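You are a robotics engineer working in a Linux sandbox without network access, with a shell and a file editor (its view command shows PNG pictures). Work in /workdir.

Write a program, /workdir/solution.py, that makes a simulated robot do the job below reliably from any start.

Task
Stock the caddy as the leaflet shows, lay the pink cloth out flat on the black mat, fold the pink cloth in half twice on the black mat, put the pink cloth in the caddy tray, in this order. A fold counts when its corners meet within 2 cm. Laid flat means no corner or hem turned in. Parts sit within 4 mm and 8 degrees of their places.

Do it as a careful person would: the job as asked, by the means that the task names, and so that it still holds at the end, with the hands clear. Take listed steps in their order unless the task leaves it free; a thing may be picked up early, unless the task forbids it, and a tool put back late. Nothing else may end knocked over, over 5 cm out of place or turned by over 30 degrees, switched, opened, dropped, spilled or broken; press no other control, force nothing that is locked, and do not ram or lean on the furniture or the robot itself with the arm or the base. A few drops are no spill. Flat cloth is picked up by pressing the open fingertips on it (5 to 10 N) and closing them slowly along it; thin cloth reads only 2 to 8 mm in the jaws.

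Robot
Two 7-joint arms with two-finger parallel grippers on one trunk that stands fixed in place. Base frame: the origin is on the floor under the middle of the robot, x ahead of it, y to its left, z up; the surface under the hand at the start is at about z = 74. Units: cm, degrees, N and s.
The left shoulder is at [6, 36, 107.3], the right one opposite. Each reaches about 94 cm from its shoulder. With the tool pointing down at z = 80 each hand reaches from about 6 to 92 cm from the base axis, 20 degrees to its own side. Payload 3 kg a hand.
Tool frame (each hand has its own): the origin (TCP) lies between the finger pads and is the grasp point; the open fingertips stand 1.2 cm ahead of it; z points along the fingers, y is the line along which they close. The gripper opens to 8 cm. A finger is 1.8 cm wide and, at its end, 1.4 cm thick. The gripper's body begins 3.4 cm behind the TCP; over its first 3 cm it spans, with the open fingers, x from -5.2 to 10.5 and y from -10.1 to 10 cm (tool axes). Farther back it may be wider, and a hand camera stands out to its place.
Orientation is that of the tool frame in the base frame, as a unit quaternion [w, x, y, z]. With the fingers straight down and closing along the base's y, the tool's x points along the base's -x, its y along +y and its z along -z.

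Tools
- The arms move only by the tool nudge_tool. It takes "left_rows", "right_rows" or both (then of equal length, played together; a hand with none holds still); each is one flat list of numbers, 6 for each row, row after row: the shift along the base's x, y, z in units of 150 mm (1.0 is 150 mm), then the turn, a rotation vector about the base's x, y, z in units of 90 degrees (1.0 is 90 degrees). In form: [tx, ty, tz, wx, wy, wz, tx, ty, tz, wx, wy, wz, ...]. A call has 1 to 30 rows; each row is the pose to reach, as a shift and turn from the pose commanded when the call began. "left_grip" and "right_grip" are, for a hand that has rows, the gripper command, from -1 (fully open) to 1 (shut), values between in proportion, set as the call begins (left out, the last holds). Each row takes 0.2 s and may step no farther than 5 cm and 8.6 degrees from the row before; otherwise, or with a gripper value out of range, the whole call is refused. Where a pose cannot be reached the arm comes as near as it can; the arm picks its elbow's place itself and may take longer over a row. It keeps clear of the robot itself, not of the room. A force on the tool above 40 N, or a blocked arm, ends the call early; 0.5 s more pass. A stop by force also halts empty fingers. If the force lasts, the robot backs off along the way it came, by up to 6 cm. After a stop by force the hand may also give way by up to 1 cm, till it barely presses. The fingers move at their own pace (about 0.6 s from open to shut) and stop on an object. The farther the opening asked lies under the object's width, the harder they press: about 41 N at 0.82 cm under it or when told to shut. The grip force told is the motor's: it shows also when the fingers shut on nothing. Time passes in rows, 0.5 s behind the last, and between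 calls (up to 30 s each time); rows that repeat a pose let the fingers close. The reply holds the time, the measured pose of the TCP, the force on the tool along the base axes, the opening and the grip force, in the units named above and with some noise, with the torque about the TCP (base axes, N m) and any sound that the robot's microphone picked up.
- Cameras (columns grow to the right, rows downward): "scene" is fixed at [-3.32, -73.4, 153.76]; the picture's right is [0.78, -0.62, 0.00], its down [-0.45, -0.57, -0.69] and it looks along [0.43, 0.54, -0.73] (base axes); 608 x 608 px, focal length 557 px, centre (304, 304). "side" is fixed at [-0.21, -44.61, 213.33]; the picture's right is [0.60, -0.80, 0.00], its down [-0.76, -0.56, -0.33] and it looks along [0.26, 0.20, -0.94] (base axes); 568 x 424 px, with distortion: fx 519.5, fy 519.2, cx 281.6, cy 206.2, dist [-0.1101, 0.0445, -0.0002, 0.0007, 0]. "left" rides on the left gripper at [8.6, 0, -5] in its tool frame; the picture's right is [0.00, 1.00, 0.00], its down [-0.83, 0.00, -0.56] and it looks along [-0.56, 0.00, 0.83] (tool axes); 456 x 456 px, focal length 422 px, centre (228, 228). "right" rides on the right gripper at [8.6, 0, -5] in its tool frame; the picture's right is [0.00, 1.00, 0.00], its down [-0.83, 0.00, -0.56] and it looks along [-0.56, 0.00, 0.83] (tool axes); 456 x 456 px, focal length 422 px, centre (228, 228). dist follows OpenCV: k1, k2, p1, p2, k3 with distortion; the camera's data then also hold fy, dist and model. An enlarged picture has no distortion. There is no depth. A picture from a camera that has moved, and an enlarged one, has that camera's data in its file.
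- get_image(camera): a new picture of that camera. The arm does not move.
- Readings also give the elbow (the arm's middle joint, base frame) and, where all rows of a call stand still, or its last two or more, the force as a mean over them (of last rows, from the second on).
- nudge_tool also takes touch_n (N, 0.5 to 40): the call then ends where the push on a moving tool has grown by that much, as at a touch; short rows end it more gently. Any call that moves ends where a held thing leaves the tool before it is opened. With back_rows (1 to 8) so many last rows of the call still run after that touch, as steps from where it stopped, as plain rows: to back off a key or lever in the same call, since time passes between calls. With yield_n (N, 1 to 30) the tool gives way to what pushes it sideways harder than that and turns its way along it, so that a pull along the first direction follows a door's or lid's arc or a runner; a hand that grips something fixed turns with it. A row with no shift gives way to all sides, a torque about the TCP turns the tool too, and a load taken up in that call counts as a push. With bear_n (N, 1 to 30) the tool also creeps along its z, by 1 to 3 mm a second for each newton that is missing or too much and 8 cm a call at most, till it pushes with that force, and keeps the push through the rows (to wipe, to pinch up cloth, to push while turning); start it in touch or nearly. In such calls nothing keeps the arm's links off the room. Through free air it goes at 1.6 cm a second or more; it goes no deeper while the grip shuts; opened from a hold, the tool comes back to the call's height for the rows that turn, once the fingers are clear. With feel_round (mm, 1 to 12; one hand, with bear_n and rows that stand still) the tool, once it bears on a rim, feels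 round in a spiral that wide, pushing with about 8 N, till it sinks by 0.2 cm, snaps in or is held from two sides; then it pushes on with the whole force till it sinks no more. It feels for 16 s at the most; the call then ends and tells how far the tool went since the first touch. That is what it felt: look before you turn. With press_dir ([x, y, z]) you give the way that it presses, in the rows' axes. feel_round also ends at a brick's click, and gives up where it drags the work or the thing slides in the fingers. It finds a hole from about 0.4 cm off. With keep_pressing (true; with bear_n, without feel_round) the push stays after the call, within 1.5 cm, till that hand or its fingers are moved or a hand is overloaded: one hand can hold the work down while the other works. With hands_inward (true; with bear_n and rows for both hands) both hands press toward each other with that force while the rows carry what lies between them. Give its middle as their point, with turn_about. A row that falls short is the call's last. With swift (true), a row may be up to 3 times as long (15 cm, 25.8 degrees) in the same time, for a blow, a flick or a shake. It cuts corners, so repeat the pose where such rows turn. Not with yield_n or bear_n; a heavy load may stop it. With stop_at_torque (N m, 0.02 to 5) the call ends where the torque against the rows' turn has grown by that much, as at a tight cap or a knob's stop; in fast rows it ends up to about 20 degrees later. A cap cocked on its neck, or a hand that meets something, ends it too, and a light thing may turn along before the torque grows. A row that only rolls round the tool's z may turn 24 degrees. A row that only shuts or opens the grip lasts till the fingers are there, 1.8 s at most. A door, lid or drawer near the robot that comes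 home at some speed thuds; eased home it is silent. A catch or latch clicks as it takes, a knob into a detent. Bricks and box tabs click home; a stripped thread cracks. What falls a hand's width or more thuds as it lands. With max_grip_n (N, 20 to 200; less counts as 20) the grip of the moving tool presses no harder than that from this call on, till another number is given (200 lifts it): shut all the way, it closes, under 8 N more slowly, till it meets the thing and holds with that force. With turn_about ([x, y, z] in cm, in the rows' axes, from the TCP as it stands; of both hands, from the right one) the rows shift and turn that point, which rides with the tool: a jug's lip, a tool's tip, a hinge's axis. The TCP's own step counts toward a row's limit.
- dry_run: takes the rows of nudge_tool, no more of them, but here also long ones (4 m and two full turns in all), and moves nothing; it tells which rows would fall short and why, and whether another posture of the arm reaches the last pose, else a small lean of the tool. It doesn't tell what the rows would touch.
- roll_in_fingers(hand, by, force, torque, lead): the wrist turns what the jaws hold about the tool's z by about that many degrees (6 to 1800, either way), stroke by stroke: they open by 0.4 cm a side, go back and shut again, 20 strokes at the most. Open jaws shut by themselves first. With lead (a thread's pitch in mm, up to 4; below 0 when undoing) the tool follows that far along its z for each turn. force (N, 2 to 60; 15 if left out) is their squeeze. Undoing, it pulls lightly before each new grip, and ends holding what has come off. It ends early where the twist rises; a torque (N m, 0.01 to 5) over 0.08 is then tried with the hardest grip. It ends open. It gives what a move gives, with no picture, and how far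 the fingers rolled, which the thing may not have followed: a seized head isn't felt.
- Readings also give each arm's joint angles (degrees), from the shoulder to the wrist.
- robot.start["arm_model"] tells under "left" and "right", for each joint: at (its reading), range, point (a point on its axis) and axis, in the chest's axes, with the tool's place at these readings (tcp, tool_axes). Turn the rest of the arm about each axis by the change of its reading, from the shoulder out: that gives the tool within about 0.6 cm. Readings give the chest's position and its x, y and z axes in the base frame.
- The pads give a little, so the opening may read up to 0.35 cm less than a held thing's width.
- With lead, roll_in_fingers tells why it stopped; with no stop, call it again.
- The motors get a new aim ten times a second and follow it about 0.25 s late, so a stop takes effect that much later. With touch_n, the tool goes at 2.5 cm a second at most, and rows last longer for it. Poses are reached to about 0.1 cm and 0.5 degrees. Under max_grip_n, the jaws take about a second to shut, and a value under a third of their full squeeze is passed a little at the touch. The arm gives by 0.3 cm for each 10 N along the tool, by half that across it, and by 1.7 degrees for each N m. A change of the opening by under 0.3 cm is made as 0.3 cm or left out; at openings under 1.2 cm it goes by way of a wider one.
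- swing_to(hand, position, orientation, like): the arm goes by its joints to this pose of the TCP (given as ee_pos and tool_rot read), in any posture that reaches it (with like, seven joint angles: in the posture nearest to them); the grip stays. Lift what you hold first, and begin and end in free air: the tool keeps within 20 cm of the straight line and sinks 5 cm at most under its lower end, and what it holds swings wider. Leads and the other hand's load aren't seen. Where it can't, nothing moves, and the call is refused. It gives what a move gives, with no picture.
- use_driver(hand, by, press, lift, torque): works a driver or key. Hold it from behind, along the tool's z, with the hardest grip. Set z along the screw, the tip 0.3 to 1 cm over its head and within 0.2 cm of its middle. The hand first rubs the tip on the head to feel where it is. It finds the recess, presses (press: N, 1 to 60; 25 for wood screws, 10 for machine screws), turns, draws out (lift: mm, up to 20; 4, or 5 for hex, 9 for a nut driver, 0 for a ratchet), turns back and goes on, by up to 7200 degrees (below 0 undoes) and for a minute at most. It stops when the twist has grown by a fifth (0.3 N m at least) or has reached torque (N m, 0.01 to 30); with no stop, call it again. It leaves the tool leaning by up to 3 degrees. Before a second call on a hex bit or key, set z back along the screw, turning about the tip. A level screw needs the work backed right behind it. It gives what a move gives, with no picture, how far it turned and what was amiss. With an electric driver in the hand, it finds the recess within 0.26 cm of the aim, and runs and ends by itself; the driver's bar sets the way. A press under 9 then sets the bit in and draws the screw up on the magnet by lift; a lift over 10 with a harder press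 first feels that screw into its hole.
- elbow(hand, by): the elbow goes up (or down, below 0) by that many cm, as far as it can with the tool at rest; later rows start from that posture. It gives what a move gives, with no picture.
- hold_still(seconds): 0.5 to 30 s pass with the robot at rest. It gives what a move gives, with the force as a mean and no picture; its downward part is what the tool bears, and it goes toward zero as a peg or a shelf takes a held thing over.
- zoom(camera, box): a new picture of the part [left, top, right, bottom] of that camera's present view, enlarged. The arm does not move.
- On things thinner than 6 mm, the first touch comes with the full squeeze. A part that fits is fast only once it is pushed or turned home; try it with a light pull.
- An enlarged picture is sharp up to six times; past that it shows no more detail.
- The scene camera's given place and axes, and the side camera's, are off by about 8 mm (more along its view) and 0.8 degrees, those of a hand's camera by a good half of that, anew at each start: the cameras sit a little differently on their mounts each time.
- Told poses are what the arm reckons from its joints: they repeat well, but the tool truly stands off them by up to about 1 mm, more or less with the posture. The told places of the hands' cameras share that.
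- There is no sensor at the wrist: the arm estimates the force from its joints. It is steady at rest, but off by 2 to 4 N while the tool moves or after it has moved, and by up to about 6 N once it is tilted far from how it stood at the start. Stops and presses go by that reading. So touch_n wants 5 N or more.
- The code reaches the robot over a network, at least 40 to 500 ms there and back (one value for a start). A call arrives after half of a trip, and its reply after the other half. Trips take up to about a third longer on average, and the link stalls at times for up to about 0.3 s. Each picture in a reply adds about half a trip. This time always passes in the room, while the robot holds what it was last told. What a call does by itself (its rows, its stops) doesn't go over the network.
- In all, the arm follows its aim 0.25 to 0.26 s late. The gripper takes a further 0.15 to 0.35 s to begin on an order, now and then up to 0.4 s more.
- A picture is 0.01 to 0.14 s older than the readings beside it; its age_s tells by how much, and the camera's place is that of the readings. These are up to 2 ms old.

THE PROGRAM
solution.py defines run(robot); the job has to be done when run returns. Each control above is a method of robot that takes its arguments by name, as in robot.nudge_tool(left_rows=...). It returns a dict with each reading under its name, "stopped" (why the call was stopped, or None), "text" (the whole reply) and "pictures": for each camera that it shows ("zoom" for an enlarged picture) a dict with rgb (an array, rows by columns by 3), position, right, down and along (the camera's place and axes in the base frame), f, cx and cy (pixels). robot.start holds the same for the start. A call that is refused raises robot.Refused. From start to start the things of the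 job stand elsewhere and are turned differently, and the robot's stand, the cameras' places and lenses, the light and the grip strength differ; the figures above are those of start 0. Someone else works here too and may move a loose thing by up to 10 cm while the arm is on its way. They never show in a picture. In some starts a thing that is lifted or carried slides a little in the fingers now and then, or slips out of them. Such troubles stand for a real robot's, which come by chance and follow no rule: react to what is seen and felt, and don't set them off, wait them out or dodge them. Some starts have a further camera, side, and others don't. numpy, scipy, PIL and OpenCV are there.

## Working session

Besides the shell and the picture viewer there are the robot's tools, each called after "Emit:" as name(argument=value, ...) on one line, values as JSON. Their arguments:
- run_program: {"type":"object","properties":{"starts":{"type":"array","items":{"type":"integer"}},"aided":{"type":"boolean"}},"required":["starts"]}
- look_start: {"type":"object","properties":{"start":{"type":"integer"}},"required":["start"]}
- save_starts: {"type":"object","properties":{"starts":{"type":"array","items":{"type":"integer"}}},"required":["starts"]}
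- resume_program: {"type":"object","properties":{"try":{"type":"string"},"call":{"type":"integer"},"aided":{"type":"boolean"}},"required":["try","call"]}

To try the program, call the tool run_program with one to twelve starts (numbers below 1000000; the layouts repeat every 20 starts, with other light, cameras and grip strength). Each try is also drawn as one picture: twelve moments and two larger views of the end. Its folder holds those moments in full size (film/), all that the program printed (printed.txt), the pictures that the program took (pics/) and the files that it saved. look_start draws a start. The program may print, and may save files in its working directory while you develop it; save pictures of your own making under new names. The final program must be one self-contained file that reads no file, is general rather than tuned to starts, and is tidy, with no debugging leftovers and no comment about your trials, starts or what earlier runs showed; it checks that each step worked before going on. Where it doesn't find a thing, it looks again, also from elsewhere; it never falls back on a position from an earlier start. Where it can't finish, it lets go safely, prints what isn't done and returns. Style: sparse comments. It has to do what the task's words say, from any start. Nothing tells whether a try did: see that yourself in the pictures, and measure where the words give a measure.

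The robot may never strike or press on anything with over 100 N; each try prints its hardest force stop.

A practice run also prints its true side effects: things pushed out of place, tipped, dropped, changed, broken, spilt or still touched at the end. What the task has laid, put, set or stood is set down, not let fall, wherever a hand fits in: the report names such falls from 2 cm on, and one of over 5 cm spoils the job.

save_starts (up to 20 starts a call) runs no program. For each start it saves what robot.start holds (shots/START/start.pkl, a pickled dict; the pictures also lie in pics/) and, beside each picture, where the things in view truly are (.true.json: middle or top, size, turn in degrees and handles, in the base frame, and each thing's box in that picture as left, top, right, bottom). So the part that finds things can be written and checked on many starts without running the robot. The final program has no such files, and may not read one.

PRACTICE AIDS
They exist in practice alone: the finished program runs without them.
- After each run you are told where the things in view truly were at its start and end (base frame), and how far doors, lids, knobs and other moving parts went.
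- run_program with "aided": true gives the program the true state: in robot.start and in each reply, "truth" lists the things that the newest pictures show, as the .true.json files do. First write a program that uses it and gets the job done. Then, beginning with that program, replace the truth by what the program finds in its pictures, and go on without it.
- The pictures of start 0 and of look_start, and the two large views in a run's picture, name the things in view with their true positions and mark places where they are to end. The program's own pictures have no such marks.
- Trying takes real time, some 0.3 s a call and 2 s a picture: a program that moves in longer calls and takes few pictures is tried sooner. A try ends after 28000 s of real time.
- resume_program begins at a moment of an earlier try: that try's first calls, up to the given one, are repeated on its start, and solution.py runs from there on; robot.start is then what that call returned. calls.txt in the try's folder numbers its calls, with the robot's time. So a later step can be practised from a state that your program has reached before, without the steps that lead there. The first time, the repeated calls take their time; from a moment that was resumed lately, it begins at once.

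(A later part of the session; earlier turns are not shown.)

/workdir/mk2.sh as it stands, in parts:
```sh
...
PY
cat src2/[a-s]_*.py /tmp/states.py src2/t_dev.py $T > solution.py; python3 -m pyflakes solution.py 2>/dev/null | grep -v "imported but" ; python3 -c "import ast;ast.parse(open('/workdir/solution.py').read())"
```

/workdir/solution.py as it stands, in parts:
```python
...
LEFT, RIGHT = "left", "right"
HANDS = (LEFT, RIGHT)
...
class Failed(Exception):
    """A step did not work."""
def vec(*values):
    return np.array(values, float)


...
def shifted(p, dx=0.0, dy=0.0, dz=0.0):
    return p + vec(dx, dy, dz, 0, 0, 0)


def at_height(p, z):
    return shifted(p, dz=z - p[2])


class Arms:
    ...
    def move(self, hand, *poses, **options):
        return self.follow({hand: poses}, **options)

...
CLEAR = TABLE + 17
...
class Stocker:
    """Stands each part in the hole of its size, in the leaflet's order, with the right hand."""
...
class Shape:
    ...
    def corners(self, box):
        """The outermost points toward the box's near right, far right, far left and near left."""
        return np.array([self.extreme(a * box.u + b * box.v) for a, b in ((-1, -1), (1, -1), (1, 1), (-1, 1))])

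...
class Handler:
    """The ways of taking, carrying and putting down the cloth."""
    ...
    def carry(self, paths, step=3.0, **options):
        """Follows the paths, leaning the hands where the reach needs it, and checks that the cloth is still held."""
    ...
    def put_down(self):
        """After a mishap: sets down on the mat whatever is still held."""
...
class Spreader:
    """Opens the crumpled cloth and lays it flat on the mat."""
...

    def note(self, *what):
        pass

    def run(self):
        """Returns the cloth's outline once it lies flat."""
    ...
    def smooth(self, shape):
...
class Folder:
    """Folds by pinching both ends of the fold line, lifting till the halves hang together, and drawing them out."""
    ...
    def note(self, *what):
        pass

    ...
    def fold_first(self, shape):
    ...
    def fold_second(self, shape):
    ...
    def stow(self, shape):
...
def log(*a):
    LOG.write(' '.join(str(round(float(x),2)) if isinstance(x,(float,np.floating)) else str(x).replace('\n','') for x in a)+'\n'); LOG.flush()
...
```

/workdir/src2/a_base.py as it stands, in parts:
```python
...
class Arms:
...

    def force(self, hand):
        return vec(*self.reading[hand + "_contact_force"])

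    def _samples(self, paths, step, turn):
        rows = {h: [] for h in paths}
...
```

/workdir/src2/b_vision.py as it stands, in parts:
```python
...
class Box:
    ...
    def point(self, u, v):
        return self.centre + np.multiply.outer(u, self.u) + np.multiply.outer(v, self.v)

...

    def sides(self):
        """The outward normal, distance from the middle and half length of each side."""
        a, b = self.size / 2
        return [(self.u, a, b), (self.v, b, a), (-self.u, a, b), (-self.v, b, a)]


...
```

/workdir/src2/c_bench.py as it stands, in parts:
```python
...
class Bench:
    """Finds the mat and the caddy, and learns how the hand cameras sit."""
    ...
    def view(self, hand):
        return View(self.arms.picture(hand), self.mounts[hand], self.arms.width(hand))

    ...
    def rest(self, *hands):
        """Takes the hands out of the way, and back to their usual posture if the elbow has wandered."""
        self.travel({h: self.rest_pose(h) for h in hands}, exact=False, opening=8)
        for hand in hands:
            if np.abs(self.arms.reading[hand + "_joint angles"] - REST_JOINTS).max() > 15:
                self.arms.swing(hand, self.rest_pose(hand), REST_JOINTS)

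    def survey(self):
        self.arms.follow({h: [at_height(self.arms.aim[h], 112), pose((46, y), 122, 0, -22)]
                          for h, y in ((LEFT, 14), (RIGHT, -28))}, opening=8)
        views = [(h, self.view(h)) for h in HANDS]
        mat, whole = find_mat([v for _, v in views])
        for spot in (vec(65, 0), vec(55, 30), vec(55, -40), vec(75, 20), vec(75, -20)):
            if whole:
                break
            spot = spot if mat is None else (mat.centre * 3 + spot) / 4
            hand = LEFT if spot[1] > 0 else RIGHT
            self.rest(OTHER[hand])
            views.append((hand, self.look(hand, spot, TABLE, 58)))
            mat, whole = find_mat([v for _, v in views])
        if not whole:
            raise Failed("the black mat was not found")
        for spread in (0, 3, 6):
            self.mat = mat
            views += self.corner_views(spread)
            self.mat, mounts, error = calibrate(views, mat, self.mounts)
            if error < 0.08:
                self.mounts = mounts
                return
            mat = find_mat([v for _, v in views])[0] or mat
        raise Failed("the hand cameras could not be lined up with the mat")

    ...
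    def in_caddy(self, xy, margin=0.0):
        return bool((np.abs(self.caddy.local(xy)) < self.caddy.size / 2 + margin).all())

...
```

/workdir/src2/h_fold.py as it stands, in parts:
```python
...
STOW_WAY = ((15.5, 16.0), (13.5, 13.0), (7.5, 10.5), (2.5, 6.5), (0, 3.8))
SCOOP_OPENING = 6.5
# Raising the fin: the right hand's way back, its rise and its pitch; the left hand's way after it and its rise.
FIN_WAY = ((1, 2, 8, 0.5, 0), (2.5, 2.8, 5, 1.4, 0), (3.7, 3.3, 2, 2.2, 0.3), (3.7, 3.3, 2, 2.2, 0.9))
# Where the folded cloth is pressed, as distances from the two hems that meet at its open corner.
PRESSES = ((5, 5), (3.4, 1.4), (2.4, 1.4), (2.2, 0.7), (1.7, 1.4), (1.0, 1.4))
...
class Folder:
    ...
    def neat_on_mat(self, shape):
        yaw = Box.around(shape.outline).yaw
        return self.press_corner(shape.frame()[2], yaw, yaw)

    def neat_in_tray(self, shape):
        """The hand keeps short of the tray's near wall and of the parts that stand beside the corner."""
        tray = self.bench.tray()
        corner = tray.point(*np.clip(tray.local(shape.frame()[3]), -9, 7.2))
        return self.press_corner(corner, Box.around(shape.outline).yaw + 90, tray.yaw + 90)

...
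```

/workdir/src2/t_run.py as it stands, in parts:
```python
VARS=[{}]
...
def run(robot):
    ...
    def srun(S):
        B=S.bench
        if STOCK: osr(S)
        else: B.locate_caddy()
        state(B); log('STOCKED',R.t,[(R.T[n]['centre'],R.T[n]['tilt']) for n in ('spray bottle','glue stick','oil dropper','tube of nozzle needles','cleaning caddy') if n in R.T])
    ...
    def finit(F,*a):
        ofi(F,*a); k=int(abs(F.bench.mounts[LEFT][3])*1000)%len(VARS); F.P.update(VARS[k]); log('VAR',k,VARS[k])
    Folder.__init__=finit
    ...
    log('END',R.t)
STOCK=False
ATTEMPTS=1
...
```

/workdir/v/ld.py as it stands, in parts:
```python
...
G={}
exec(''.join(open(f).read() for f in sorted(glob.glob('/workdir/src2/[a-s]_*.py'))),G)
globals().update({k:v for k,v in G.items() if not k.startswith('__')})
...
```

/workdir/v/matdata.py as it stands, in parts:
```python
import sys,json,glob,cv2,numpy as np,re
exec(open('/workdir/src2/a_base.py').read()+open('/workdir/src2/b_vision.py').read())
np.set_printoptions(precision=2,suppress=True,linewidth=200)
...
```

```bash
cd /workdir; cat > src2/i_run.py <<'E'


# ---------------------------------------------------------------- the job

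ATTEMPTS = 7
STEPS = STOCK, FLATTEN, FOLD, STOW = ("stock the caddy", "lay the cloth flat on the mat",
                                      "fold the cloth twice, corner on corner", "put the cloth in the tray")


def put_cloth_away(handler, done):
    """Lays the cloth flat, folds and stows it; a fold that misses is opened out and made anew."""
    spreader = Spreader(handler)
    folder = Folder(handler, spreader.home)
    for attempts_left in reversed(range(ATTEMPTS)):
        done -= {FLATTEN, FOLD, STOW}
        shape = spreader.run()
        done.add(FLATTEN)
        try:
            shape = folder.fold_second(folder.fold_first(shape))
            if folder.neat_on_mat(shape):
                done.add(FOLD)
            elif attempts_left:
                raise Failed("a layer falls short of the corner")
            shape = folder.stow(shape.centre)
            done.add(STOW)
            if not folder.neat_in_tray(shape):
                done.discard(FOLD)
                raise Failed("a layer has slipped back from the corner")
            return
        except Failed as trouble:
            if not attempts_left:
                raise
            print(f"cloth: {trouble}; starting over")
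            handler.put_down()


def run(robot):
    bench, handler, done = Bench(robot), None, set()
    try:
        bench.survey()
        handler = Handler(bench)
        Stocker(bench).run()
        done.add(STOCK)
        put_cloth_away(handler, done)
    except (Failed, robot.Refused) as trouble:
        print(f"stopping: {trouble}")
        if handler:
            handler.put_down()
    bench.rest(*HANDS)
    undone = [step for step in STEPS if step not in done]
    print("not done: " + "; ".join(undone) if undone else "the job is done")
E
python3 - <<'E'
s=open('/workdir/src2/c_bench.py').read()
a="""                if whole:
                    self.caddy = box
                    return view
"""
b="""                if whole:
                    if self.caddy is None or not self.in_caddy(box.corners(), 0.5):
                        self.caddy = box
                    return view
"""
assert a in s; s=s.replace(a,b)
a="""            raise Failed("the black mat was not found")
"""
b="""            dark = max(view.smooth.mean() for _, view in views) < 12
            raise Failed("the black mat was not found" + (": the pictures are black" if dark else ""))
"""
assert a in s; s=s.replace(a,b)
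open('/workdir/src2/c_bench.py','w').write(s)
s=open('/workdir/src2/b_vision.py').read()
a="    def sides(self):"
s=s.replace(a,'''    def corners(self):
        return self.point(vec(-1, 1, 1, -1) * self.size[0] / 2, vec(-1, -1, 1, 1) * self.size[1] / 2)

'''+a)
open('/workdir/src2/b_vision.py','w').write(s)
s=open('/workdir/src2/t_run.py').read()
s=s.replace("if STOCK:","if DO_STOCK:").replace("STOCK=False","DO_STOCK=False").replace("k=int(abs(F.bench.mounts[LEFT][3])*1000)%len(VARS); F.P.update(VARS[k]); log('VAR',k,VARS[k])","pass")
open('/workdir/src2/t_run.py','w').write(s)
E
cat > fin.sh <<'E'
#!/bin/bash
cd /workdir; python3 - <<'PY'
import glob,re
s=''.join(open(f).read() for f in sorted(glob.glob('src2/[a-s]_*.py')))
s=s.replace("    def note(self, *what):\n        pass\n\n","")
s=re.sub(r'(?m)^ *self\.note\(.*\)\n','',s)
assert 'note(' not in s and 'self.P' not in s
open('solution.py','w').write(s)
PY
python3 -m pyflakes solution.py; python3 -c "import ast;ast.parse(open('/workdir/solution.py').read())"; wc -l solution.py; awk 'length>130' solution.py | wc -l
E
chmod +x fin.sh; ./fin.sh; python3 - <<'E'
import cv2,glob
for f in sorted(glob.glob('/workdir/runs/109_start143/pics/*.png'))[:4]+sorted(glob.glob('/workdir/runs/109_start144/pics/*.png'))[:3]:
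    a=cv2.imread(f); print(f[-30:],a.mean().round(1),a.std().round(1),a.max())
E
sed -n '/^class Folder/,$p' solution.py
```

```text
1411 solution.py
1
109_start143/pics/000_left.png 1.3 1.4 10
09_start143/pics/000_right.png 1.9 0.8 5
09_start143/pics/000_scene.png 1.0 1.0 6
109_start143/pics/000_side.png 1.4 1.9 129
109_start144/pics/000_left.png 94.7 53.0 255
09_start144/pics/000_right.png 60.7 33.3 236
09_start144/pics/000_scene.png 111.4 61.6 255
class Folder:
    """Folds by pinching both ends of the fold line, lifting till the halves hang together, and drawing them out."""

    def __init__(self, handler, home):
        self.do, self.arms, self.mat, self.home = handler, handler.arms, handler.mat, home
        self.bench = handler.bench

    def draw_out(self, start, end, thickness=0.0):
        """Lays down what hangs between the hands, the point between them going from start to end."""
        held = {h: self.arms.aim[h] for h in HANDS}
        direction, span = unit(end - start), held[LEFT][:2] - held[RIGHT][:2]
        across = vec(-direction[1], direction[0])
        across *= np.sign(across @ span)
        turn = wrap(bearing(across) - bearing(span))
        way = [(start + run * direction, z) for run, z in FOLD_WAY] + [(end, FOLD_END)]
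        paths = {h: [shifted(p, dz=9)] + [pose(xy + SIDE[h] * across * norm(span) / 2, TABLE + z + thickness, p[3] + turn, p[4])
                                          for xy, z in way] for h, p in held.items()}
        self.do.carry({h: path[:2] for h, path in paths.items()}, step=2.0)
        self.do.carry({h: path[2:] for h, path in paths.items()}, step=1.5)
        self.do.release()

    def fold_first(self, shape):
        near_right, far_right, far_left, near_left = shape.frame()
        ends = {-1: (near_left + near_right) / 2, 1: (far_left + far_right) / 2}
        line = unit(ends[1] - ends[-1])
        far = LEFT if shape.centre[1] > 0 else RIGHT
        grips = {}
        for hand, side in ((OTHER[far], -1), (far, 1)):
            spot = ends[side] - side * 1.3 * line
            worst = pose(spot - SIDE[hand] * 8 * self.mat.v, TABLE + 2, bearing(line))
            grips[hand] = touching(spot, 0, bearing(line), 15 if side < 0 else leaned(hand, worst, 16, False)[4])
        self.bench.rest(*HANDS)
        self.do.pinch(grips)
        self.draw_out(self.home + 15 * self.mat.v, self.home - 6.5 * self.mat.v)
        shape = self.do.see(self.home, 42)
        if not shape.fills(CLOTH, CLOTH / 2, (1.5, 1.0)):
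            raise Failed("the corners of the first fold do not meet")
        return shape

    def take_fold(self, fold, yaw):
        """A pinch bears on the upper layer alone, except right at the fold."""
        inset = -0.22
        for _ in range(5):
            try:
                self.do.pinch({RIGHT: touching(fold + inset * heading(yaw), 0, yaw, 16)}, opening=5, lift=0.1)
            except Failed:
                inset += 0.2
                continue
            if self.arms.width(RIGHT) > 0.29:
                return
            self.arms.move(RIGHT, shifted(self.arms.aim[RIGHT], dz=-0.11))
            self.do.release(opening=5)
            inset -= 0.14
        raise Failed("the fingers did not get hold of the fold")

    def take_both_layers(self, fold, yaw):
        """Held at the fold and drawn back, both layers rise in a fin, which grows between the left fingertips."""
        out = heading(yaw)
        self.take_fold(fold, yaw)
        held, guide = self.arms.aim[RIGHT], touching(fold + 12.2 * out, TABLE + 3.5, yaw - 180, 14)
        self.bench.travel({LEFT: shifted(guide, *10 * out)}, opening=2.4)
        self.bench.travel({LEFT: guide}, height=guide[2])
        self.do.press([LEFT], -0.45)
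        guide[2] = self.arms.aim[LEFT][2]
        self.do.carry({RIGHT: [pose(held[:2] - back * out, held[2] + rise, yaw, pitch) for back, rise, pitch, _, _ in FIN_WAY],
                       LEFT: [shifted(guide, *-ahead * out, rise) for _, _, _, ahead, rise in FIN_WAY]}, step=0.6)
        self.do.shut([LEFT])
        self.do.holding.add(LEFT)
        if not 0.33 < self.arms.width(LEFT) < 0.62:
            raise Failed("the fingers did not get hold of both layers")
        left, right = self.arms.aim[LEFT], self.arms.aim[RIGHT]
        self.do.carry({LEFT: [pose(right[:2] + norm((left - right)[:3]) * out, right[2] + 1, yaw - 180, 14)],
                       RIGHT: [pose(right, right[2] + 1, yaw, 12)]}, step=1.0)

    def fold_second(self, shape):
        near_right, far_right, far_left, near_left = frame = shape.frame()
        yaw = bearing(far_right - near_right + far_left - near_left) + 90
        self.bench.rest(*HANDS)
        self.take_both_layers(shape.hem_at(frame.mean(0) - 7.5 * heading(yaw), -heading(yaw)), yaw)
        x, y = self.mat.centre
        side = np.clip(9 - y, -1, 1.8)
        end = self.mat.point(max(-15, 41 - x), side)
        self.draw_out(self.mat.point(min(12, 77 - x), side), end, 0.2)
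        shape = self.do.see(end + 6.5 * self.mat.u, 30)
        if not shape.fills(CLOTH / 2, CLOTH / 2, (1.6, 1.6)):
            raise Failed("the corners of the second fold do not meet")
        return shape

    def press_corner(self, corner, ahead, yaw):
        """Presses the open corner flat. Returns whether it is as thick as four layers that all reach it."""
        spots = [corner - back * heading(ahead) - aside * heading(ahead + 90) for back, aside in PRESSES]
        tipped = pose((0, 0), TABLE + 4.6, yaw, 9, -11)
        goals = [shifted(tipped, *xy - attitude(tipped).apply(FINGER_CORNER)[:2]) for xy in spots]
        hand = RIGHT if stretch_of(RIGHT, goals[-1]) < 67 else LEFT
        self.bench.rest(OTHER[hand])
        heights = []
        for goal in goals:
            self.bench.travel({hand: goal}, height=goal[2] if heights else CLEAR, opening=0)
            self.do.press([hand])
            self.arms.wait(1.0)
            now = self.arms.measured(hand)
            heights.append(now[2] + attitude(now).apply(FINGER_CORNER)[2])
            self.arms.move(hand, goal)
        extra = np.array(heights[-2:]) - heights[0]
        print(f"cloth: the open corner feels {10 * extra.mean():+.1f} mm thicker than the middle")
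        return extra.mean() > 0.045 and extra.max() < 0.22

    def neat_on_mat(self, shape):
        yaw = Box.around(shape.outline).yaw
        return self.press_corner(shape.frame()[2], yaw, yaw)

    def neat_in_tray(self, shape):
        """The hand keeps short of the tray's near wall and of the parts that stand beside the corner."""
        tray = self.bench.tray()
        corner = tray.point(*np.clip(tray.local(shape.frame()[3]), -9, 7.2))
        return self.press_corner(corner, Box.around(shape.outline).yaw + 90, tray.yaw + 90)

    def scoop(self, hem, yaw):
        """Takes all four hems: one finger pushes them along the mat against the other, which stands on the cloth."""
        def low_tip(opening, roll):
            return heading(roll) @ (FINGERTIP, opening / 2 + 1.4)

        inward, wide = heading(yaw - 90), SCOOP_OPENING
        start = leaned(RIGHT, pose(hem + (wide / 2 - 0.5) * inward, TABLE + 1.5, yaw, 0, -4), 10, False)
        self.bench.travel({RIGHT: at_height(start, TABLE + 4)}, opening=wide)
        self.do.press([RIGHT], 0.12)
        start = self.arms.aim[RIGHT]
        for opening in np.arange(wide - 0.7, 0.7, -0.7):
            roll = min(4 * (wide + 1.4) / (opening + 1.4), 8)
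            z = start[2] + low_tip(opening, roll) - low_tip(wide, 4)
            self.arms.move(RIGHT, pose(start[:2] + (wide - opening) / 2 * inward, z, *start[3:5], -roll), opening=opening)
        self.do.shut([RIGHT])
        self.do.holding.add(RIGHT)
        held = self.arms.aim[RIGHT]
        self.do.carry({RIGHT: [shifted(held, *run * inward, rise) for run, rise in ((2, 5), (7, 11), (11, 17), (11, 26))]}, step=1.8)

    def hangs_folded(self):
        """Had a layer been missed, the cloth would have come open and still reach the mat."""
        under = self.arms.aim[RIGHT][:2]
        self.bench.travel({LEFT: pose(under + 26 * self.mat.v, TABLE + 20, self.mat.yaw - 90, 20)}, opening=8)
        view = self.bench.view(LEFT)
        pink = view.sample(pink_mask(view), Plan(under, 6, 0.2).xy, CLOTH_LEVEL).mean()
        self.bench.rest(LEFT)
        return pink < 0.03

    def pat(self, above):
        """Presses down the pleat that the fingers have left."""
        self.bench.travel({RIGHT: above}, height=above[2] + 2, opening=0)
        self.do.press([RIGHT], 0.11)
        self.arms.wait(0.5)
        self.arms.move(RIGHT, above)

    def stow(self, centre):
        self.bench.locate_caddy()
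        shape = self.do.see(centre, 30)
        tray, box = self.bench.tray(), Box.around(shape.outline)
        self.bench.rest(LEFT)
        self.scoop(shape.hem_at(box.point(4.5, box.size[1] / 2), box.v), box.yaw)
        if not self.hangs_folded():
            raise Failed("the cloth came open as it was lifted")
        end = tray.point(-3, 3.7)
        way = [pose(end + run * heading(tray.yaw - 35), TABLE + z, tray.yaw + 85) for run, z in STOW_WAY]
        self.do.carry({RIGHT: [at_height(self.arms.aim[RIGHT], TABLE + 33), at_height(way[0], TABLE + 33), way[0]]}, step=2.0)
        self.do.carry({RIGHT: way}, step=1.5)
        self.do.release(opening=3)
        self.do.last_seen = tray.centre
        for v in (4.2, 0):
            self.pat(pose(tray.point(-3, v), TABLE + 6, tray.yaw + 90))
        return self.see_in_tray()

    def see_in_tray(self):
        self.bench.locate_caddy()
        tray = self.bench.tray()
        shape = Shape(self.bench.look(RIGHT, tray.centre, TABLE, 32), TABLE + 1.2)
        if shape.area < 15:
            raise Failed("the cloth is not in the tray")
        if not 0.2 < shape.area / CLOTH ** 2 < 0.27 or np.abs(tray.local(shape.outline)).max() > tray.size[0] / 2 + 0.6:
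            raise Failed("the cloth does not lie folded in the tray")
        return shape


# ---------------------------------------------------------------- the job

ATTEMPTS = 7
STEPS = STOCK, FLATTEN, FOLD, STOW = ("stock the caddy", "lay the cloth flat on the mat",
                                      "fold the cloth twice, corner on corner", "put the cloth in the tray")


def put_cloth_away(handler, done):
    """Lays the cloth flat, folds and stows it; a fold that misses is opened out and made anew."""
    spreader = Spreader(handler)
    folder = Folder(handler, spreader.home)
    for attempts_left in reversed(range(ATTEMPTS)):
        done -= {FLATTEN, FOLD, STOW}
        shape = spreader.run()
        done.add(FLATTEN)
        try:
            shape = folder.fold_second(folder.fold_first(shape))
            if folder.neat_on_mat(shape):
                done.add(FOLD)
            elif attempts_left:
                raise Failed("a layer falls short of the corner")
            shape = folder.stow(shape.centre)
            done.add(STOW)
            if not folder.neat_in_tray(shape):
                done.discard(FOLD)
                raise Failed("a layer has slipped back from the corner")
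            return
        except Failed as trouble:
            if not attempts_left:
                raise
            print(f"cloth: {trouble}; starting over")
            handler.put_down()


def run(robot):
    bench, handler, done = Bench(robot), None, set()
    try:
        bench.survey()
        handler = Handler(bench)
        Stocker(bench).run()
        done.add(STOCK)
        put_cloth_away(handler, done)
    except (Failed, robot.Refused) as trouble:
        print(f"stopping: {trouble}")
        if handler:
            handler.put_down()
    bench.rest(*HANDS)
    undone = [step for step in STEPS if step not in done]
    print("not done: " + "; ".join(undone) if undone else "the job is done")
python3.13: No module named pyflakes
```

```bash
cd /workdir; python3 - <<'E'
s=open('src2/h_fold.py').read()
a="""            self.arms.move(hand, goal)
        extra ="""
assert a in s
s=s.replace(a,"""            self.arms.move(hand, goal)
        self.arms.move(hand, at_height(goals[-1], CLEAR))
        extra =""")
a="""        self.do.carry({RIGHT: [shifted(held, *run * inward, rise) for run, rise in ((2, 5), (7, 11), (11, 17), (11, 26))]}, step=1.8)
"""
assert a in s
s=s.replace(a,"""        self.do.carry({RIGHT: [shifted(held, *run * inward, rise) for run, rise in SCOOP_WAY]}, step=1.8)
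""")
s=s.replace("SCOOP_OPENING = 6.5\n","SCOOP_OPENING = 6.5\n# Lifting by the hems: the hand's way over the cloth, and its rise.\nSCOOP_WAY = ((2, 5), (7, 11), (11, 17), (11, 26))\n")
open('src2/h_fold.py','w').write(s)
E
./fin.sh 2>/dev/null; cat > v/lint.py <<'E'
import ast,builtins,symtable,re
src=open('/workdir/solution.py').read(); t=symtable.symtable(src,'s','exec')
G={s.get_name() for s in t.get_symbols() if s.is_assigned() or s.is_imported() or s.is_namespace()}
def walk(x):
    for s in x.get_symbols():
        if s.is_global() and s.is_referenced() and s.get_name() not in G and not hasattr(builtins,s.get_name()): print('undefined',x.get_name(),s.get_name())
        if x.get_type()=='function' and s.is_local() and s.is_assigned() and not s.is_referenced() and not s.get_name().startswith('_') and not any(s.get_name() in [q.get_name() for q in c.get_symbols()] for c in x.get_children()): print('unused local',x.get_name(),s.get_name())
    for c in x.get_children(): walk(c)
walk(t)
for n in ast.walk(ast.parse(src)):
    if isinstance(n,(ast.FunctionDef,ast.ClassDef)) and len(re.findall(r'\b'+n.name+r'\b',src))<2: print('unused',n.name)
for g in G:
    if len(re.findall(r'\b'+g+r'\b',src))<2: print('unused global',g)
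defs=set(re.findall(r'def (\w+)',src))|set(re.findall(r'self\.(\w+)',' '.join(l.split(' = ')[0] for l in src.split('\n') if ' = ' in l)))
for a in set(re.findall(r'(?:self|do|bench|arms|folder|handler|shape|plan|tray|box|view)\.(\w+)',src))-defs: print('attr?',a)
E
python3 v/lint.py; cp solution.py v/final_112.txt
```

```text
1414 solution.py
0
unused local _rows start
unused local find_mat table
unused local calibrate window
unused local find_part ring
unused local travel keep
unused local insert way
unused local shut start
unused local stretch start
unused local stretch rise
unused local lay runs
unused local lay top
unused local lay end
unused local slide goals
unused local corner_grips turn
unused local corner_grips yaws
unused local draw_home outward
unused local draw_out turn
unused local draw_out way
unused local take_both_layers held
unused local press_corner tipped
unused local scoop held
unused local stow end
unused force
```

```bash
cd /workdir; python3 - <<'E'
s=open('src2/a_base.py').read()
a='''    def force(self, hand):
        return vec(*self.reading[hand + "_contact_force"])

'''
assert a in s
open('src2/a_base.py','w').write(s.replace(a,''))
E
./fin.sh 2>/dev/null; grep -n "force" solution.py; cp solution.py v/final_112.txt
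```

```text
1411 solution.py
0
```

Emit:
run_program(starts=[192,193,194,195,196,197,198,199,200,203,205,207])

```text
start 192: the program ran to its end; ended at 899 s after 404 calls; force stops 1, the hardest at 40 N; side effects: none; picture: runs/112_start192/film.png
truly, at the start (base frame, cm): spray bottle middle [38.2, -64.5, 79.7], turned 146.0 degrees; glue stick middle [40.2, -55.0, 78.6], turned -172.0 degrees; oil dropper middle [35.8, -53.4, 78.4], turned -114.0 degrees; tube of nozzle needles middle [36.5, -49.0, 78.3], turned -74.0 degrees; pink cloth middle [60.9, 9.3, 76.1], its own corners [[51.3, 3.4, 74.1], [61.1, 7.6, 74.1], [67.9, 20.8, 74.1], [62.4, 3.5, 74.1]], 21% lying open; black mat top [53.2, -23.0, 74.3], turned -90.0 degrees; caddy tray top [54.7, -59.5, 74.7], turned -90.0 degrees; cleaning caddy middle [54.7, -56.8, 75.6], turned -90.0 degrees
truly, at the end (base frame, cm): spray bottle middle [61.6, -47.1, 80.4], turned 146.0 degrees; glue stick middle [56.2, -47.1, 79.3], turned -171.0 degrees; oil dropper middle [51.7, -47.0, 79.1], turned -69.0 degrees; tube of nozzle needles middle [47.3, -47.0, 79.0], turned -74.0 degrees; pink cloth middle [53.7, -60.0, 75.1], its own corners [[46.2, -53.2, 74.8], [47.7, -52.7, 74.8], [47.5, -53.4, 74.8], [46.0, -53.8, 75.1]], 27% lying open; black mat top [53.2, -23.0, 74.3], turned -90.0 degrees; caddy tray top [54.7, -59.5, 74.7], turned -90.0 degrees; cleaning caddy middle [54.7, -56.8, 75.6], turned -90.0 degrees
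cloth: the open corner feels +0.7 mm thicker than the middle
cloth: the open corner feels +1.0 mm thicker than the middle
the job is done

start 193: the program ran to its end; ended at 623 s after 297 calls; force stops 0; side effects: none; picture: runs/112_start193/film.png
truly, at the start (base frame, cm): spray bottle middle [44.6, -65.2, 79.7], turned 99.0 degrees; glue stick middle [38.2, -45.1, 78.6], turned -99.0 degrees; oil dropper middle [37.7, -54.0, 78.4], turned -73.0 degrees; tube of nozzle needles middle [37.0, -39.6, 78.3], turned -63.0 degrees; pink cloth middle [55.7, 14.3, 76.0], its own corners [[43.8, 9.2, 74.1], [55.5, 14.1, 74.1], [62.5, 25.5, 74.1], [55.2, 8.0, 74.1]], 26% lying open; black mat top [53.2, -13.0, 74.3], turned -90.0 degrees; caddy tray top [54.7, -49.5, 74.7], turned -90.0 degrees; cleaning caddy middle [54.7, -46.8, 75.6], turned -90.0 degrees
truly, at the end (base frame, cm): spray bottle middle [61.6, -37.0, 80.4], turned 99.0 degrees; glue stick middle [56.3, -37.0, 79.3], turned -83.0 degrees; oil dropper middle [51.6, -37.0, 79.1], turned -73.0 degrees; tube of nozzle needles middle [47.3, -37.0, 79.0], turned -63.0 degrees; pink cloth middle [54.8, -49.9, 75.2], its own corners [[47.0, -43.7, 74.8], [47.0, -45.0, 74.8], [46.4, -44.4, 75.4], [47.1, -43.5, 75.6]], 27% lying open; black mat top [53.2, -13.0, 74.3], turned -90.0 degrees; caddy tray top [54.7, -49.5, 74.7], turned -90.0 degrees; cleaning caddy middle [54.7, -46.8, 75.6], turned -90.0 degrees
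cloth: the open corner feels +0.8 mm thicker than the middle
cloth: the open corner feels +0.9 mm thicker than the middle
the job is done

start 194: the program ran to its end; ended at 615 s after 310 calls; force stops 0; side effects: none; picture: runs/112_start194/film.png
truly, at the start (base frame, cm): spray bottle middle [46.0, -56.9, 79.7], turned 147.0 degrees; glue stick middle [51.5, -30.4, 78.6], turned -95.0 degrees; oil dropper middle [48.3, -36.9, 78.4], turned -120.0 degrees; tube of nozzle needles middle [52.0, -35.7, 78.3], turned -94.0 degrees; pink cloth middle [69.0, 18.8, 75.9], its own corners [[57.8, 15.3, 74.1], [68.0, 19.2, 74.1], [77.3, 29.7, 74.2], [70.7, 10.1, 74.1]], 27% lying open; black mat top [63.2, -8.0, 74.3], turned -90.0 degrees; caddy tray top [64.7, -44.5, 74.7], turned -90.0 degrees; cleaning caddy middle [64.7, -41.8, 75.6], turned -90.0 degrees
truly, at the end (base frame, cm): spray bottle middle [71.7, -32.0, 80.4], turned 147.0 degrees; glue stick middle [66.3, -32.0, 79.3], turned -50.0 degrees; oil dropper middle [61.7, -32.0, 79.1], turned -120.0 degrees; tube of nozzle needles middle [57.3, -32.0, 79.0], turned -95.0 degrees; pink cloth middle [64.7, -45.0, 75.1], its own corners [[57.3, -38.2, 74.8], [57.1, -39.9, 74.8], [57.5, -38.1, 75.3], [57.4, -37.9, 75.2]], 27% lying open; black mat top [63.2, -8.0, 74.3], turned -90.0 degrees; caddy tray top [64.7, -44.5, 74.7], turned -90.0 degrees; cleaning caddy middle [64.7, -41.8, 75.6], turned -90.0 degrees
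cloth: the open corner feels +1.2 mm thicker than the middle
cloth: the open corner feels +0.5 mm thicker than the middle
the job is done

start 195: the program ran to its end; ended at 1042 s after 425 calls; force stops 0; side effects: none; picture: runs/112_start195/film.png
truly, at the start (base frame, cm): spray bottle middle [47.9, -66.3, 79.7], turned 150.0 degrees; glue stick middle [55.1, -68.3, 78.6], turned 46.0 degrees; oil dropper middle [45.9, -49.0, 78.4], turned -120.0 degrees; tube of nozzle needles middle [41.3, -38.3, 78.3], turned -73.0 degrees; pink cloth middle [59.0, 19.0, 75.9], its own corners [[46.9, 13.6, 74.1], [59.6, 18.2, 74.1], [62.7, 31.9, 74.1], [62.0, 9.5, 76.1]], 23% lying open; black mat top [58.2, -13.0, 74.3], turned -90.0 degrees; caddy tray top [59.7, -49.5, 74.7], turned -90.0 degrees; cleaning caddy middle [59.7, -46.8, 75.6], turned -90.0 degrees
truly, at the end (base frame, cm): spray bottle middle [66.6, -36.9, 80.4], turned 150.0 degrees; glue stick middle [61.3, -37.0, 79.3], turned 46.0 degrees; oil dropper middle [56.7, -37.0, 79.1], turned -120.0 degrees; tube of nozzle needles middle [52.2, -37.0, 79.0], turned -73.0 degrees; pink cloth middle [60.4, -49.6, 75.2], its own corners [[53.0, -43.4, 75.8], [53.2, -42.9, 75.8], [52.9, -42.9, 75.0], [53.0, -44.1, 74.8]], 26% lying open; black mat top [58.2, -13.0, 74.3], turned -90.0 degrees; caddy tray top [59.7, -49.5, 74.7], turned -90.0 degrees; cleaning caddy middle [59.7, -46.8, 75.6], turned -90.0 degrees
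cloth: the fingers did not get hold of the cloth; trying again
cloth: two opposite corners were not found; trying again
cloth: the open corner feels +0.6 mm thicker than the middle
cloth: the open corner feels +0.8 mm thicker than the middle
the job is done

start 196: the program ran to its end; ended at 766 s after 348 calls; force stops 2, the hardest at 40 N; side effects: none; picture: runs/112_start196/film.png
truly, at the start (base frame, cm): spray bottle middle [49.7, -51.0, 79.7], turned -4.0 degrees; glue stick middle [46.1, -28.6, 78.6], turned 166.0 degrees; oil dropper middle [46.8, -40.4, 78.4], turned -85.0 degrees; tube of nozzle needles middle [39.5, -24.8, 78.3], turned -68.0 degrees; pink cloth middle [58.8, 36.7, 76.3], its own corners [[47.7, 38.5, 74.5], [59.0, 37.0, 74.1], [67.2, 46.2, 74.1], [51.9, 34.9, 78.5]], 20% lying open; black mat top [58.2, 2.0, 74.3], turned -90.0 degrees; caddy tray top [59.7, -34.5, 74.7], turned -90.0 degrees; cleaning caddy middle [59.7, -31.8, 75.6], turned -90.0 degrees; leaflet middle [92.1, -4.1, 87.3], turned -79.0 degrees
truly, at the end (base frame, cm): spray bottle middle [66.6, -21.9, 80.4], turned -4.0 degrees; glue stick middle [61.2, -21.9, 79.3], turned 166.0 degrees; oil dropper middle [56.7, -22.0, 79.1], turned -85.0 degrees; tube of nozzle needles middle [52.4, -22.1, 79.0], turned -67.0 degrees; pink cloth middle [59.7, -34.7, 75.1], its own corners [[52.7, -27.4, 75.0], [52.6, -27.7, 75.6], [52.8, -28.1, 75.7], [52.3, -28.5, 75.0]], 26% lying open; black mat top [58.2, 2.0, 74.3], turned -90.0 degrees; caddy tray top [59.7, -34.5, 74.7], turned -90.0 degrees; cleaning caddy middle [59.7, -31.8, 75.6], turned -90.0 degrees
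cloth: the open corner feels +0.9 mm thicker than the middle
cloth: the open corner feels +1.1 mm thicker than the middle
the job is done

start 197: the program ran to its end; ended at 588 s after 290 calls; force stops 0; side effects: none; picture: runs/112_start197/film.png
truly, at the start (base frame, cm): spray bottle middle [47.1, -63.2, 79.7], turned -17.0 degrees; glue stick middle [42.1, -39.6, 78.6], turned 178.0 degrees; oil dropper middle [47.2, -40.2, 78.4], turned -97.0 degrees; tube of nozzle needles middle [45.0, -34.6, 78.3], turned -85.0 degrees; pink cloth middle [62.8, 27.9, 76.0], its own corners [[53.3, 21.0, 74.1], [62.5, 26.8, 74.1], [69.7, 40.1, 74.1], [63.8, 21.3, 74.1]], 25% lying open; black mat top [58.2, -8.0, 74.3], turned -90.0 degrees; caddy tray top [59.7, -44.5, 74.7], turned -90.0 degrees; cleaning caddy middle [59.7, -41.8, 75.6], turned -90.0 degrees
truly, at the end (base frame, cm): spray bottle middle [66.7, -32.0, 80.4], turned -17.0 degrees; glue stick middle [61.2, -32.0, 79.3], turned 163.0 degrees; oil dropper middle [56.8, -32.0, 79.1], turned -97.0 degrees; tube of nozzle needles middle [52.2, -32.1, 79.0], turned -85.0 degrees; pink cloth middle [59.2, -45.2, 75.1], its own corners [[52.9, -37.9, 75.5], [52.5, -39.0, 75.1], [51.9, -38.2, 75.7], [52.6, -37.6, 75.8]], 27% lying open; black mat top [58.2, -8.0, 74.3], turned -90.0 degrees; caddy tray top [59.7, -44.5, 74.7], turned -90.0 degrees; cleaning caddy middle [59.7, -41.8, 75.6], turned -90.0 degrees
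cloth: the open corner feels +0.8 mm thicker than the middle
cloth: the open corner feels +0.8 mm thicker than the middle
the job is done

start 198: the program ran to its end; ended at 953 s after 424 calls; force stops 0; side effects: none; picture: runs/112_start198/film.png
truly, at the start (base frame, cm): spray bottle middle [48.9, -60.4, 79.7], turned -49.0 degrees; glue stick middle [44.5, -31.7, 78.6], turned 13.0 degrees; oil dropper middle [49.1, -30.9, 78.4], turned -88.0 degrees; tube of nozzle needles middle [44.0, -26.9, 78.3], turned -82.0 degrees; pink cloth middle [72.9, 22.7, 75.9], its own corners [[62.1, 22.3, 74.1], [71.5, 23.8, 74.1], [84.8, 30.8, 75.4], [69.7, 15.6, 74.1]], 24% lying open; black mat top [63.2, -3.0, 74.3], turned -90.0 degrees; caddy tray top [64.7, -39.5, 74.7], turned -90.0 degrees; cleaning caddy middle [64.7, -36.8, 75.6], turned -90.0 degrees; leaflet middle [94.4, -17.5, 87.3], turned -102.0 degrees
truly, at the end (base frame, cm): spray bottle middle [71.7, -26.9, 80.4], turned -48.0 degrees; glue stick middle [66.3, -27.0, 79.3], turned 43.0 degrees; oil dropper middle [61.7, -26.9, 79.1], turned -85.0 degrees; tube of nozzle needles middle [57.3, -27.0, 79.0], turned -82.0 degrees; pink cloth middle [64.6, -39.8, 75.1], its own corners [[56.4, -33.8, 75.4], [56.5, -34.1, 74.8], [56.5, -35.1, 74.8], [56.4, -34.1, 75.5]], 26% lying open; black mat top [63.2, -3.0, 74.3], turned -90.0 degrees; caddy tray top [64.7, -39.5, 74.7], turned -90.0 degrees; cleaning caddy middle [64.7, -36.8, 75.6], turned -90.0 degrees
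cloth: the fingers did not get hold of the cloth; trying again
cloth: the open corner feels +0.5 mm thicker than the middle
cloth: the open corner feels +0.7 mm thicker than the middle
the job is done

start 199: the program ran to its end; ended at 709 s after 338 calls; force stops 0; side effects: none; picture: runs/112_start199/film.png
truly, at the start (base frame, cm): spray bottle middle [40.4, -49.5, 79.7], turned 19.0 degrees; glue stick middle [33.4, -17.8, 78.6], turned 16.0 degrees; oil dropper middle [33.7, -22.3, 78.4], turned -82.0 degrees; tube of nozzle needles middle [41.1, -17.5, 78.3], turned -122.0 degrees; pink cloth middle [61.7, 38.1, 76.0], its own corners [[51.0, 38.4, 74.2], [60.3, 38.6, 74.1], [71.2, 46.3, 74.1], [57.9, 31.4, 75.0]], 20% lying open; black mat top [53.2, 7.0, 74.3], turned -90.0 degrees; caddy tray top [54.7, -29.5, 74.7], turned -90.0 degrees; cleaning caddy middle [54.7, -26.8, 75.6], turned -90.0 degrees; leaflet middle [87.7, -12.5, 87.3], turned -76.0 degrees
truly, at the end (base frame, cm): spray bottle middle [61.8, -17.0, 80.4], turned 19.0 degrees; glue stick middle [56.4, -17.1, 79.3], turned 61.0 degrees; oil dropper middle [51.8, -17.1, 79.1], turned -82.0 degrees; tube of nozzle needles middle [47.4, -16.9, 79.0], turned -121.0 degrees; pink cloth middle [54.2, -29.9, 75.1], its own corners [[48.3, -22.6, 74.8], [47.5, -22.3, 75.0], [47.4, -22.7, 75.3], [49.8, -23.4, 74.8]], 27% lying open; black mat top [53.2, 7.0, 74.3], turned -90.0 degrees; caddy tray top [54.7, -29.5, 74.7], turned -90.0 degrees; cleaning caddy middle [54.7, -26.8, 75.6], turned -90.0 degrees
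cloth: the open corner feels +1.0 mm thicker than the middle
cloth: the open corner feels +0.8 mm thicker than the middle
the job is done

start 200: the program ran to its end; ended at 936 s after 407 calls; force stops 6, the hardest at 40 N; side effects: none; picture: runs/112_start200/film.png
truly, at the start (base frame, cm): spray bottle middle [41.8, -59.6, 79.7], turned 163.0 degrees; glue stick middle [34.1, -53.5, 78.6], turned 84.0 degrees; oil dropper middle [36.2, -37.7, 78.4], turned -85.0 degrees; tube of nozzle needles middle [34.7, -31.7, 78.3], turned -90.0 degrees; pink cloth middle [56.8, 28.4, 76.0], its own corners [[45.3, 24.0, 74.1], [56.9, 26.7, 74.1], [64.9, 39.3, 74.1], [56.2, 21.8, 74.1]], 25% lying open; black mat top [48.2, -8.0, 74.3], turned -90.0 degrees; caddy tray top [49.7, -44.5, 74.7], turned -90.0 degrees; cleaning caddy middle [49.7, -41.8, 75.6], turned -90.0 degrees; leaflet middle [81.2, -15.0, 87.3], turned -97.0 degrees
truly, at the end (base frame, cm): spray bottle middle [56.4, -32.1, 80.4], turned 163.0 degrees; glue stick middle [51.1, -32.1, 79.3], turned 84.0 degrees; oil dropper middle [46.4, -32.0, 79.1], turned -80.0 degrees; tube of nozzle needles middle [41.9, -32.2, 79.0], turned -90.0 degrees; pink cloth middle [49.1, -45.1, 75.1], its own corners [[43.3, -37.4, 74.8], [42.6, -38.7, 74.8], [42.9, -37.4, 75.7], [43.4, -36.9, 75.5]], 26% lying open; black mat top [48.2, -8.0, 74.3], turned -90.0 degrees; caddy tray top [49.4, -44.6, 74.7], turned -90.0 degrees; cleaning caddy middle [49.4, -41.9, 75.6], turned -90.0 degrees
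cloth: the open corner feels +0.9 mm thicker than the middle
cloth: the open corner feels +0.7 mm thicker than the middle
the job is done

start 203: the program ran to its end; ended at 226 s after 119 calls; force stops 0; side effects: none; picture: runs/112_start203/film.png
truly, at the start (base frame, cm): spray bottle middle [52.5, -43.5, 79.7], turned -147.0 degrees; glue stick middle [48.6, -15.5, 78.6], turned 16.0 degrees; oil dropper middle [53.5, -19.9, 78.4], turned -100.0 degrees; tube of nozzle needles middle [57.2, -13.7, 78.3], turned -99.0 degrees; pink cloth middle [67.2, 41.3, 76.0], its own corners [[57.6, 41.5, 74.4], [68.0, 41.2, 74.1], [75.9, 51.1, 74.2], [61.8, 36.9, 74.1]], 21% lying open; black mat top [68.2, 12.0, 74.3], turned -90.0 degrees; caddy tray top [69.7, -24.5, 74.7], turned -90.0 degrees; cleaning caddy middle [69.7, -21.8, 75.6], turned -90.0 degrees
truly, at the end (base frame, cm): spray bottle middle [76.7, -12.0, 80.4], turned -154.0 degrees; glue stick middle [47.4, -9.0, 75.4], turned 10.0 degrees; oil dropper middle [53.5, -19.9, 78.4], turned -100.0 degrees; tube of nozzle needles middle [57.2, -13.7, 78.3], turned -99.0 degrees; pink cloth middle [67.2, 41.3, 76.0], its own corners [[57.6, 41.5, 74.4], [68.0, 41.2, 74.1], [75.9, 51.1, 74.2], [61.8, 36.9, 74.1]], 21% lying open; black mat top [68.2, 12.0, 74.3], turned -90.0 degrees; caddy tray top [69.7, -24.5, 74.7], turned -90.0 degrees
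spray bottle: the hand did not get to its place: stopped in row 4 (right hand): the held thing left the tool; the commanded pose is now the measured one; trying again
glue stick: the hand did not get to its place: stopped in row 4 (right hand): the held thing left the tool; the commanded pose is now the measured one; trying again
glue stick: it has been moved; trying again
glue stick: it has been moved; trying again
glue stick: it has been moved; trying again
glue stick: it has been moved; trying again
glue stick: it has been moved; trying again
stopping: the glue stick is not in the caddy
not done: stock the caddy; lay the cloth flat on the mat; fold the cloth twice, corner on corner; put the cloth in the tray

start 205: the program ran to its end; ended at 4827 s after 1891 calls; force stops 8, the hardest at 40 N; side effects: none; picture: runs/112_start205/film.png
truly, at the start (base frame, cm): spray bottle middle [42.3, -40.8, 79.7], turned -155.0 degrees; glue stick middle [36.9, -26.8, 78.6], turned 97.0 degrees; oil dropper middle [34.4, -11.1, 78.4], turned -117.0 degrees; tube of nozzle needles middle [40.9, -14.7, 78.3], turned -114.0 degrees; pink cloth middle [55.7, 44.9, 76.2], its own corners [[45.7, 39.8, 74.1], [56.1, 42.7, 74.1], [61.4, 56.4, 74.1], [56.1, 37.4, 74.1]], 20% lying open; black mat top [53.2, 17.0, 74.3], turned -90.0 degrees; caddy tray top [54.7, -19.5, 74.7], turned -90.0 degrees; cleaning caddy middle [54.7, -16.8, 75.6], turned -90.0 degrees; leaflet middle [87.1, 12.9, 87.3], turned -94.0 degrees; test cube middle [92.1, -31.7, 75.5], turned -81.0 degrees
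truly, at the end (base frame, cm): spray bottle middle [61.7, -7.0, 80.4], turned -155.0 degrees; glue stick middle [56.3, -7.1, 79.3], turned 97.0 degrees; oil dropper middle [51.7, -7.0, 79.1], turned -117.0 degrees; tube of nozzle needles middle [47.2, -7.0, 79.0], turned -115.0 degrees; pink cloth middle [53.1, -19.5, 75.2], its own corners [[46.2, -11.9, 75.2], [46.3, -12.5, 75.2], [47.4, -13.6, 74.8], [47.8, -11.7, 74.8]], 27% lying open; black mat top [53.2, 17.0, 74.3], turned -90.0 degrees; caddy tray top [54.7, -19.5, 74.7], turned -90.0 degrees
cloth: the fingers did not get hold of the cloth; trying again
cloth: the fingers did not get hold of the cloth; trying again
cloth: two opposite corners were not found; trying again
cloth: the fingers did not get hold of the fold; starting over
cloth: the fingers did not get hold of both layers; starting over
cloth: the fingers did not get hold of the cloth; trying again
cloth: the fingers did not get hold of both layers; starting over
cloth: the fingers did not get hold of both layers; starting over
cloth: the open corner feels +1.4 mm thicker than the middle
cloth: the open corner feels +5.0 mm thicker than the middle
cloth: a layer has slipped back from the corner; starting over
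cloth: the open corner feels +0.8 mm thicker than the middle
cloth: the open corner feels +0.0 mm thicker than the middle
cloth: a layer has slipped back from the corner; starting over
cloth: the open corner feels +1.2 mm thicker than the middle
cloth: the open corner feels +0.9 mm thicker than the middle
the job is done

start 207: the program ran to its end; ended at 2693 s after 1169 calls; force stops 1, the hardest at 40 N; side effects: none; picture: runs/112_start207/film.png
truly, at the start (base frame, cm): spray bottle middle [34.4, -26.8, 79.7], turned -9.0 degrees; glue stick middle [31.8, -38.9, 78.6], turned 83.0 degrees; oil dropper middle [36.5, -38.6, 78.4], turned -107.0 degrees; tube of nozzle needles middle [32.3, -21.9, 78.3], turned -80.0 degrees; pink cloth middle [48.8, 38.3, 75.7], its own corners [[38.3, 36.5, 74.1], [47.2, 38.8, 74.1], [59.4, 48.2, 74.6], [45.0, 32.3, 74.2]], 21% lying open; black mat top [48.2, 2.0, 74.3], turned -90.0 degrees; caddy tray top [49.7, -34.5, 74.7], turned -90.0 degrees; cleaning caddy middle [49.7, -31.8, 75.6], turned -90.0 degrees; leaflet middle [81.4, -14.5, 87.3], turned -95.0 degrees
truly, at the end (base frame, cm): spray bottle middle [56.8, -21.9, 80.4], turned 7.0 degrees; glue stick middle [51.3, -22.0, 79.3], turned 83.0 degrees; oil dropper middle [46.8, -22.0, 79.1], turned -107.0 degrees; tube of nozzle needles middle [42.3, -22.0, 79.0], turned -80.0 degrees; pink cloth middle [44.6, 6.9, 74.7], its own corners [[36.5, 20.8, 74.8], [33.4, -4.0, 74.4], [58.8, -3.3, 74.4], [58.7, 21.1, 74.1]], 78% lying open; black mat top [48.2, 2.0, 74.3], turned -90.0 degrees; caddy tray top [49.7, -34.5, 74.7], turned -90.0 degrees; cleaning caddy middle [49.7, -31.8, 75.6], turned -90.0 degrees
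cloth: the cloth slipped out of the fingers; trying again
cloth: stopped in row 2 (left hand): the arm was blocked (arm near the other arm); the commanded pose is now the measured one; starting over
cloth: the fingers did not get hold of both layers; starting over
cloth: stopped in row 2 (left hand): the arm was blocked (arm near the other arm); the commanded pose is now the measured one; starting over
cloth: the fingers did not get hold of both layers; starting over
cloth: the hand did not get to its place: out of reach; trying again
cloth: the hand did not get to its place: out of reach; trying again
cloth: the hand did not get to its place: out of reach; trying again
cloth: the hand did not get to its place: out of reach; trying again
cloth: the hand did not get to its place: out of reach; trying again
cloth: the hand did not get to its place: out of reach; trying again
cloth: the hand did not get to its place: out of reach; trying again
cloth: the hand did not get to its place: out of reach; trying again
stopping: the cloth does not lie flat
not done: lay the cloth flat on the mat; fold the cloth twice, corner on corner; put the cloth in the tray
```

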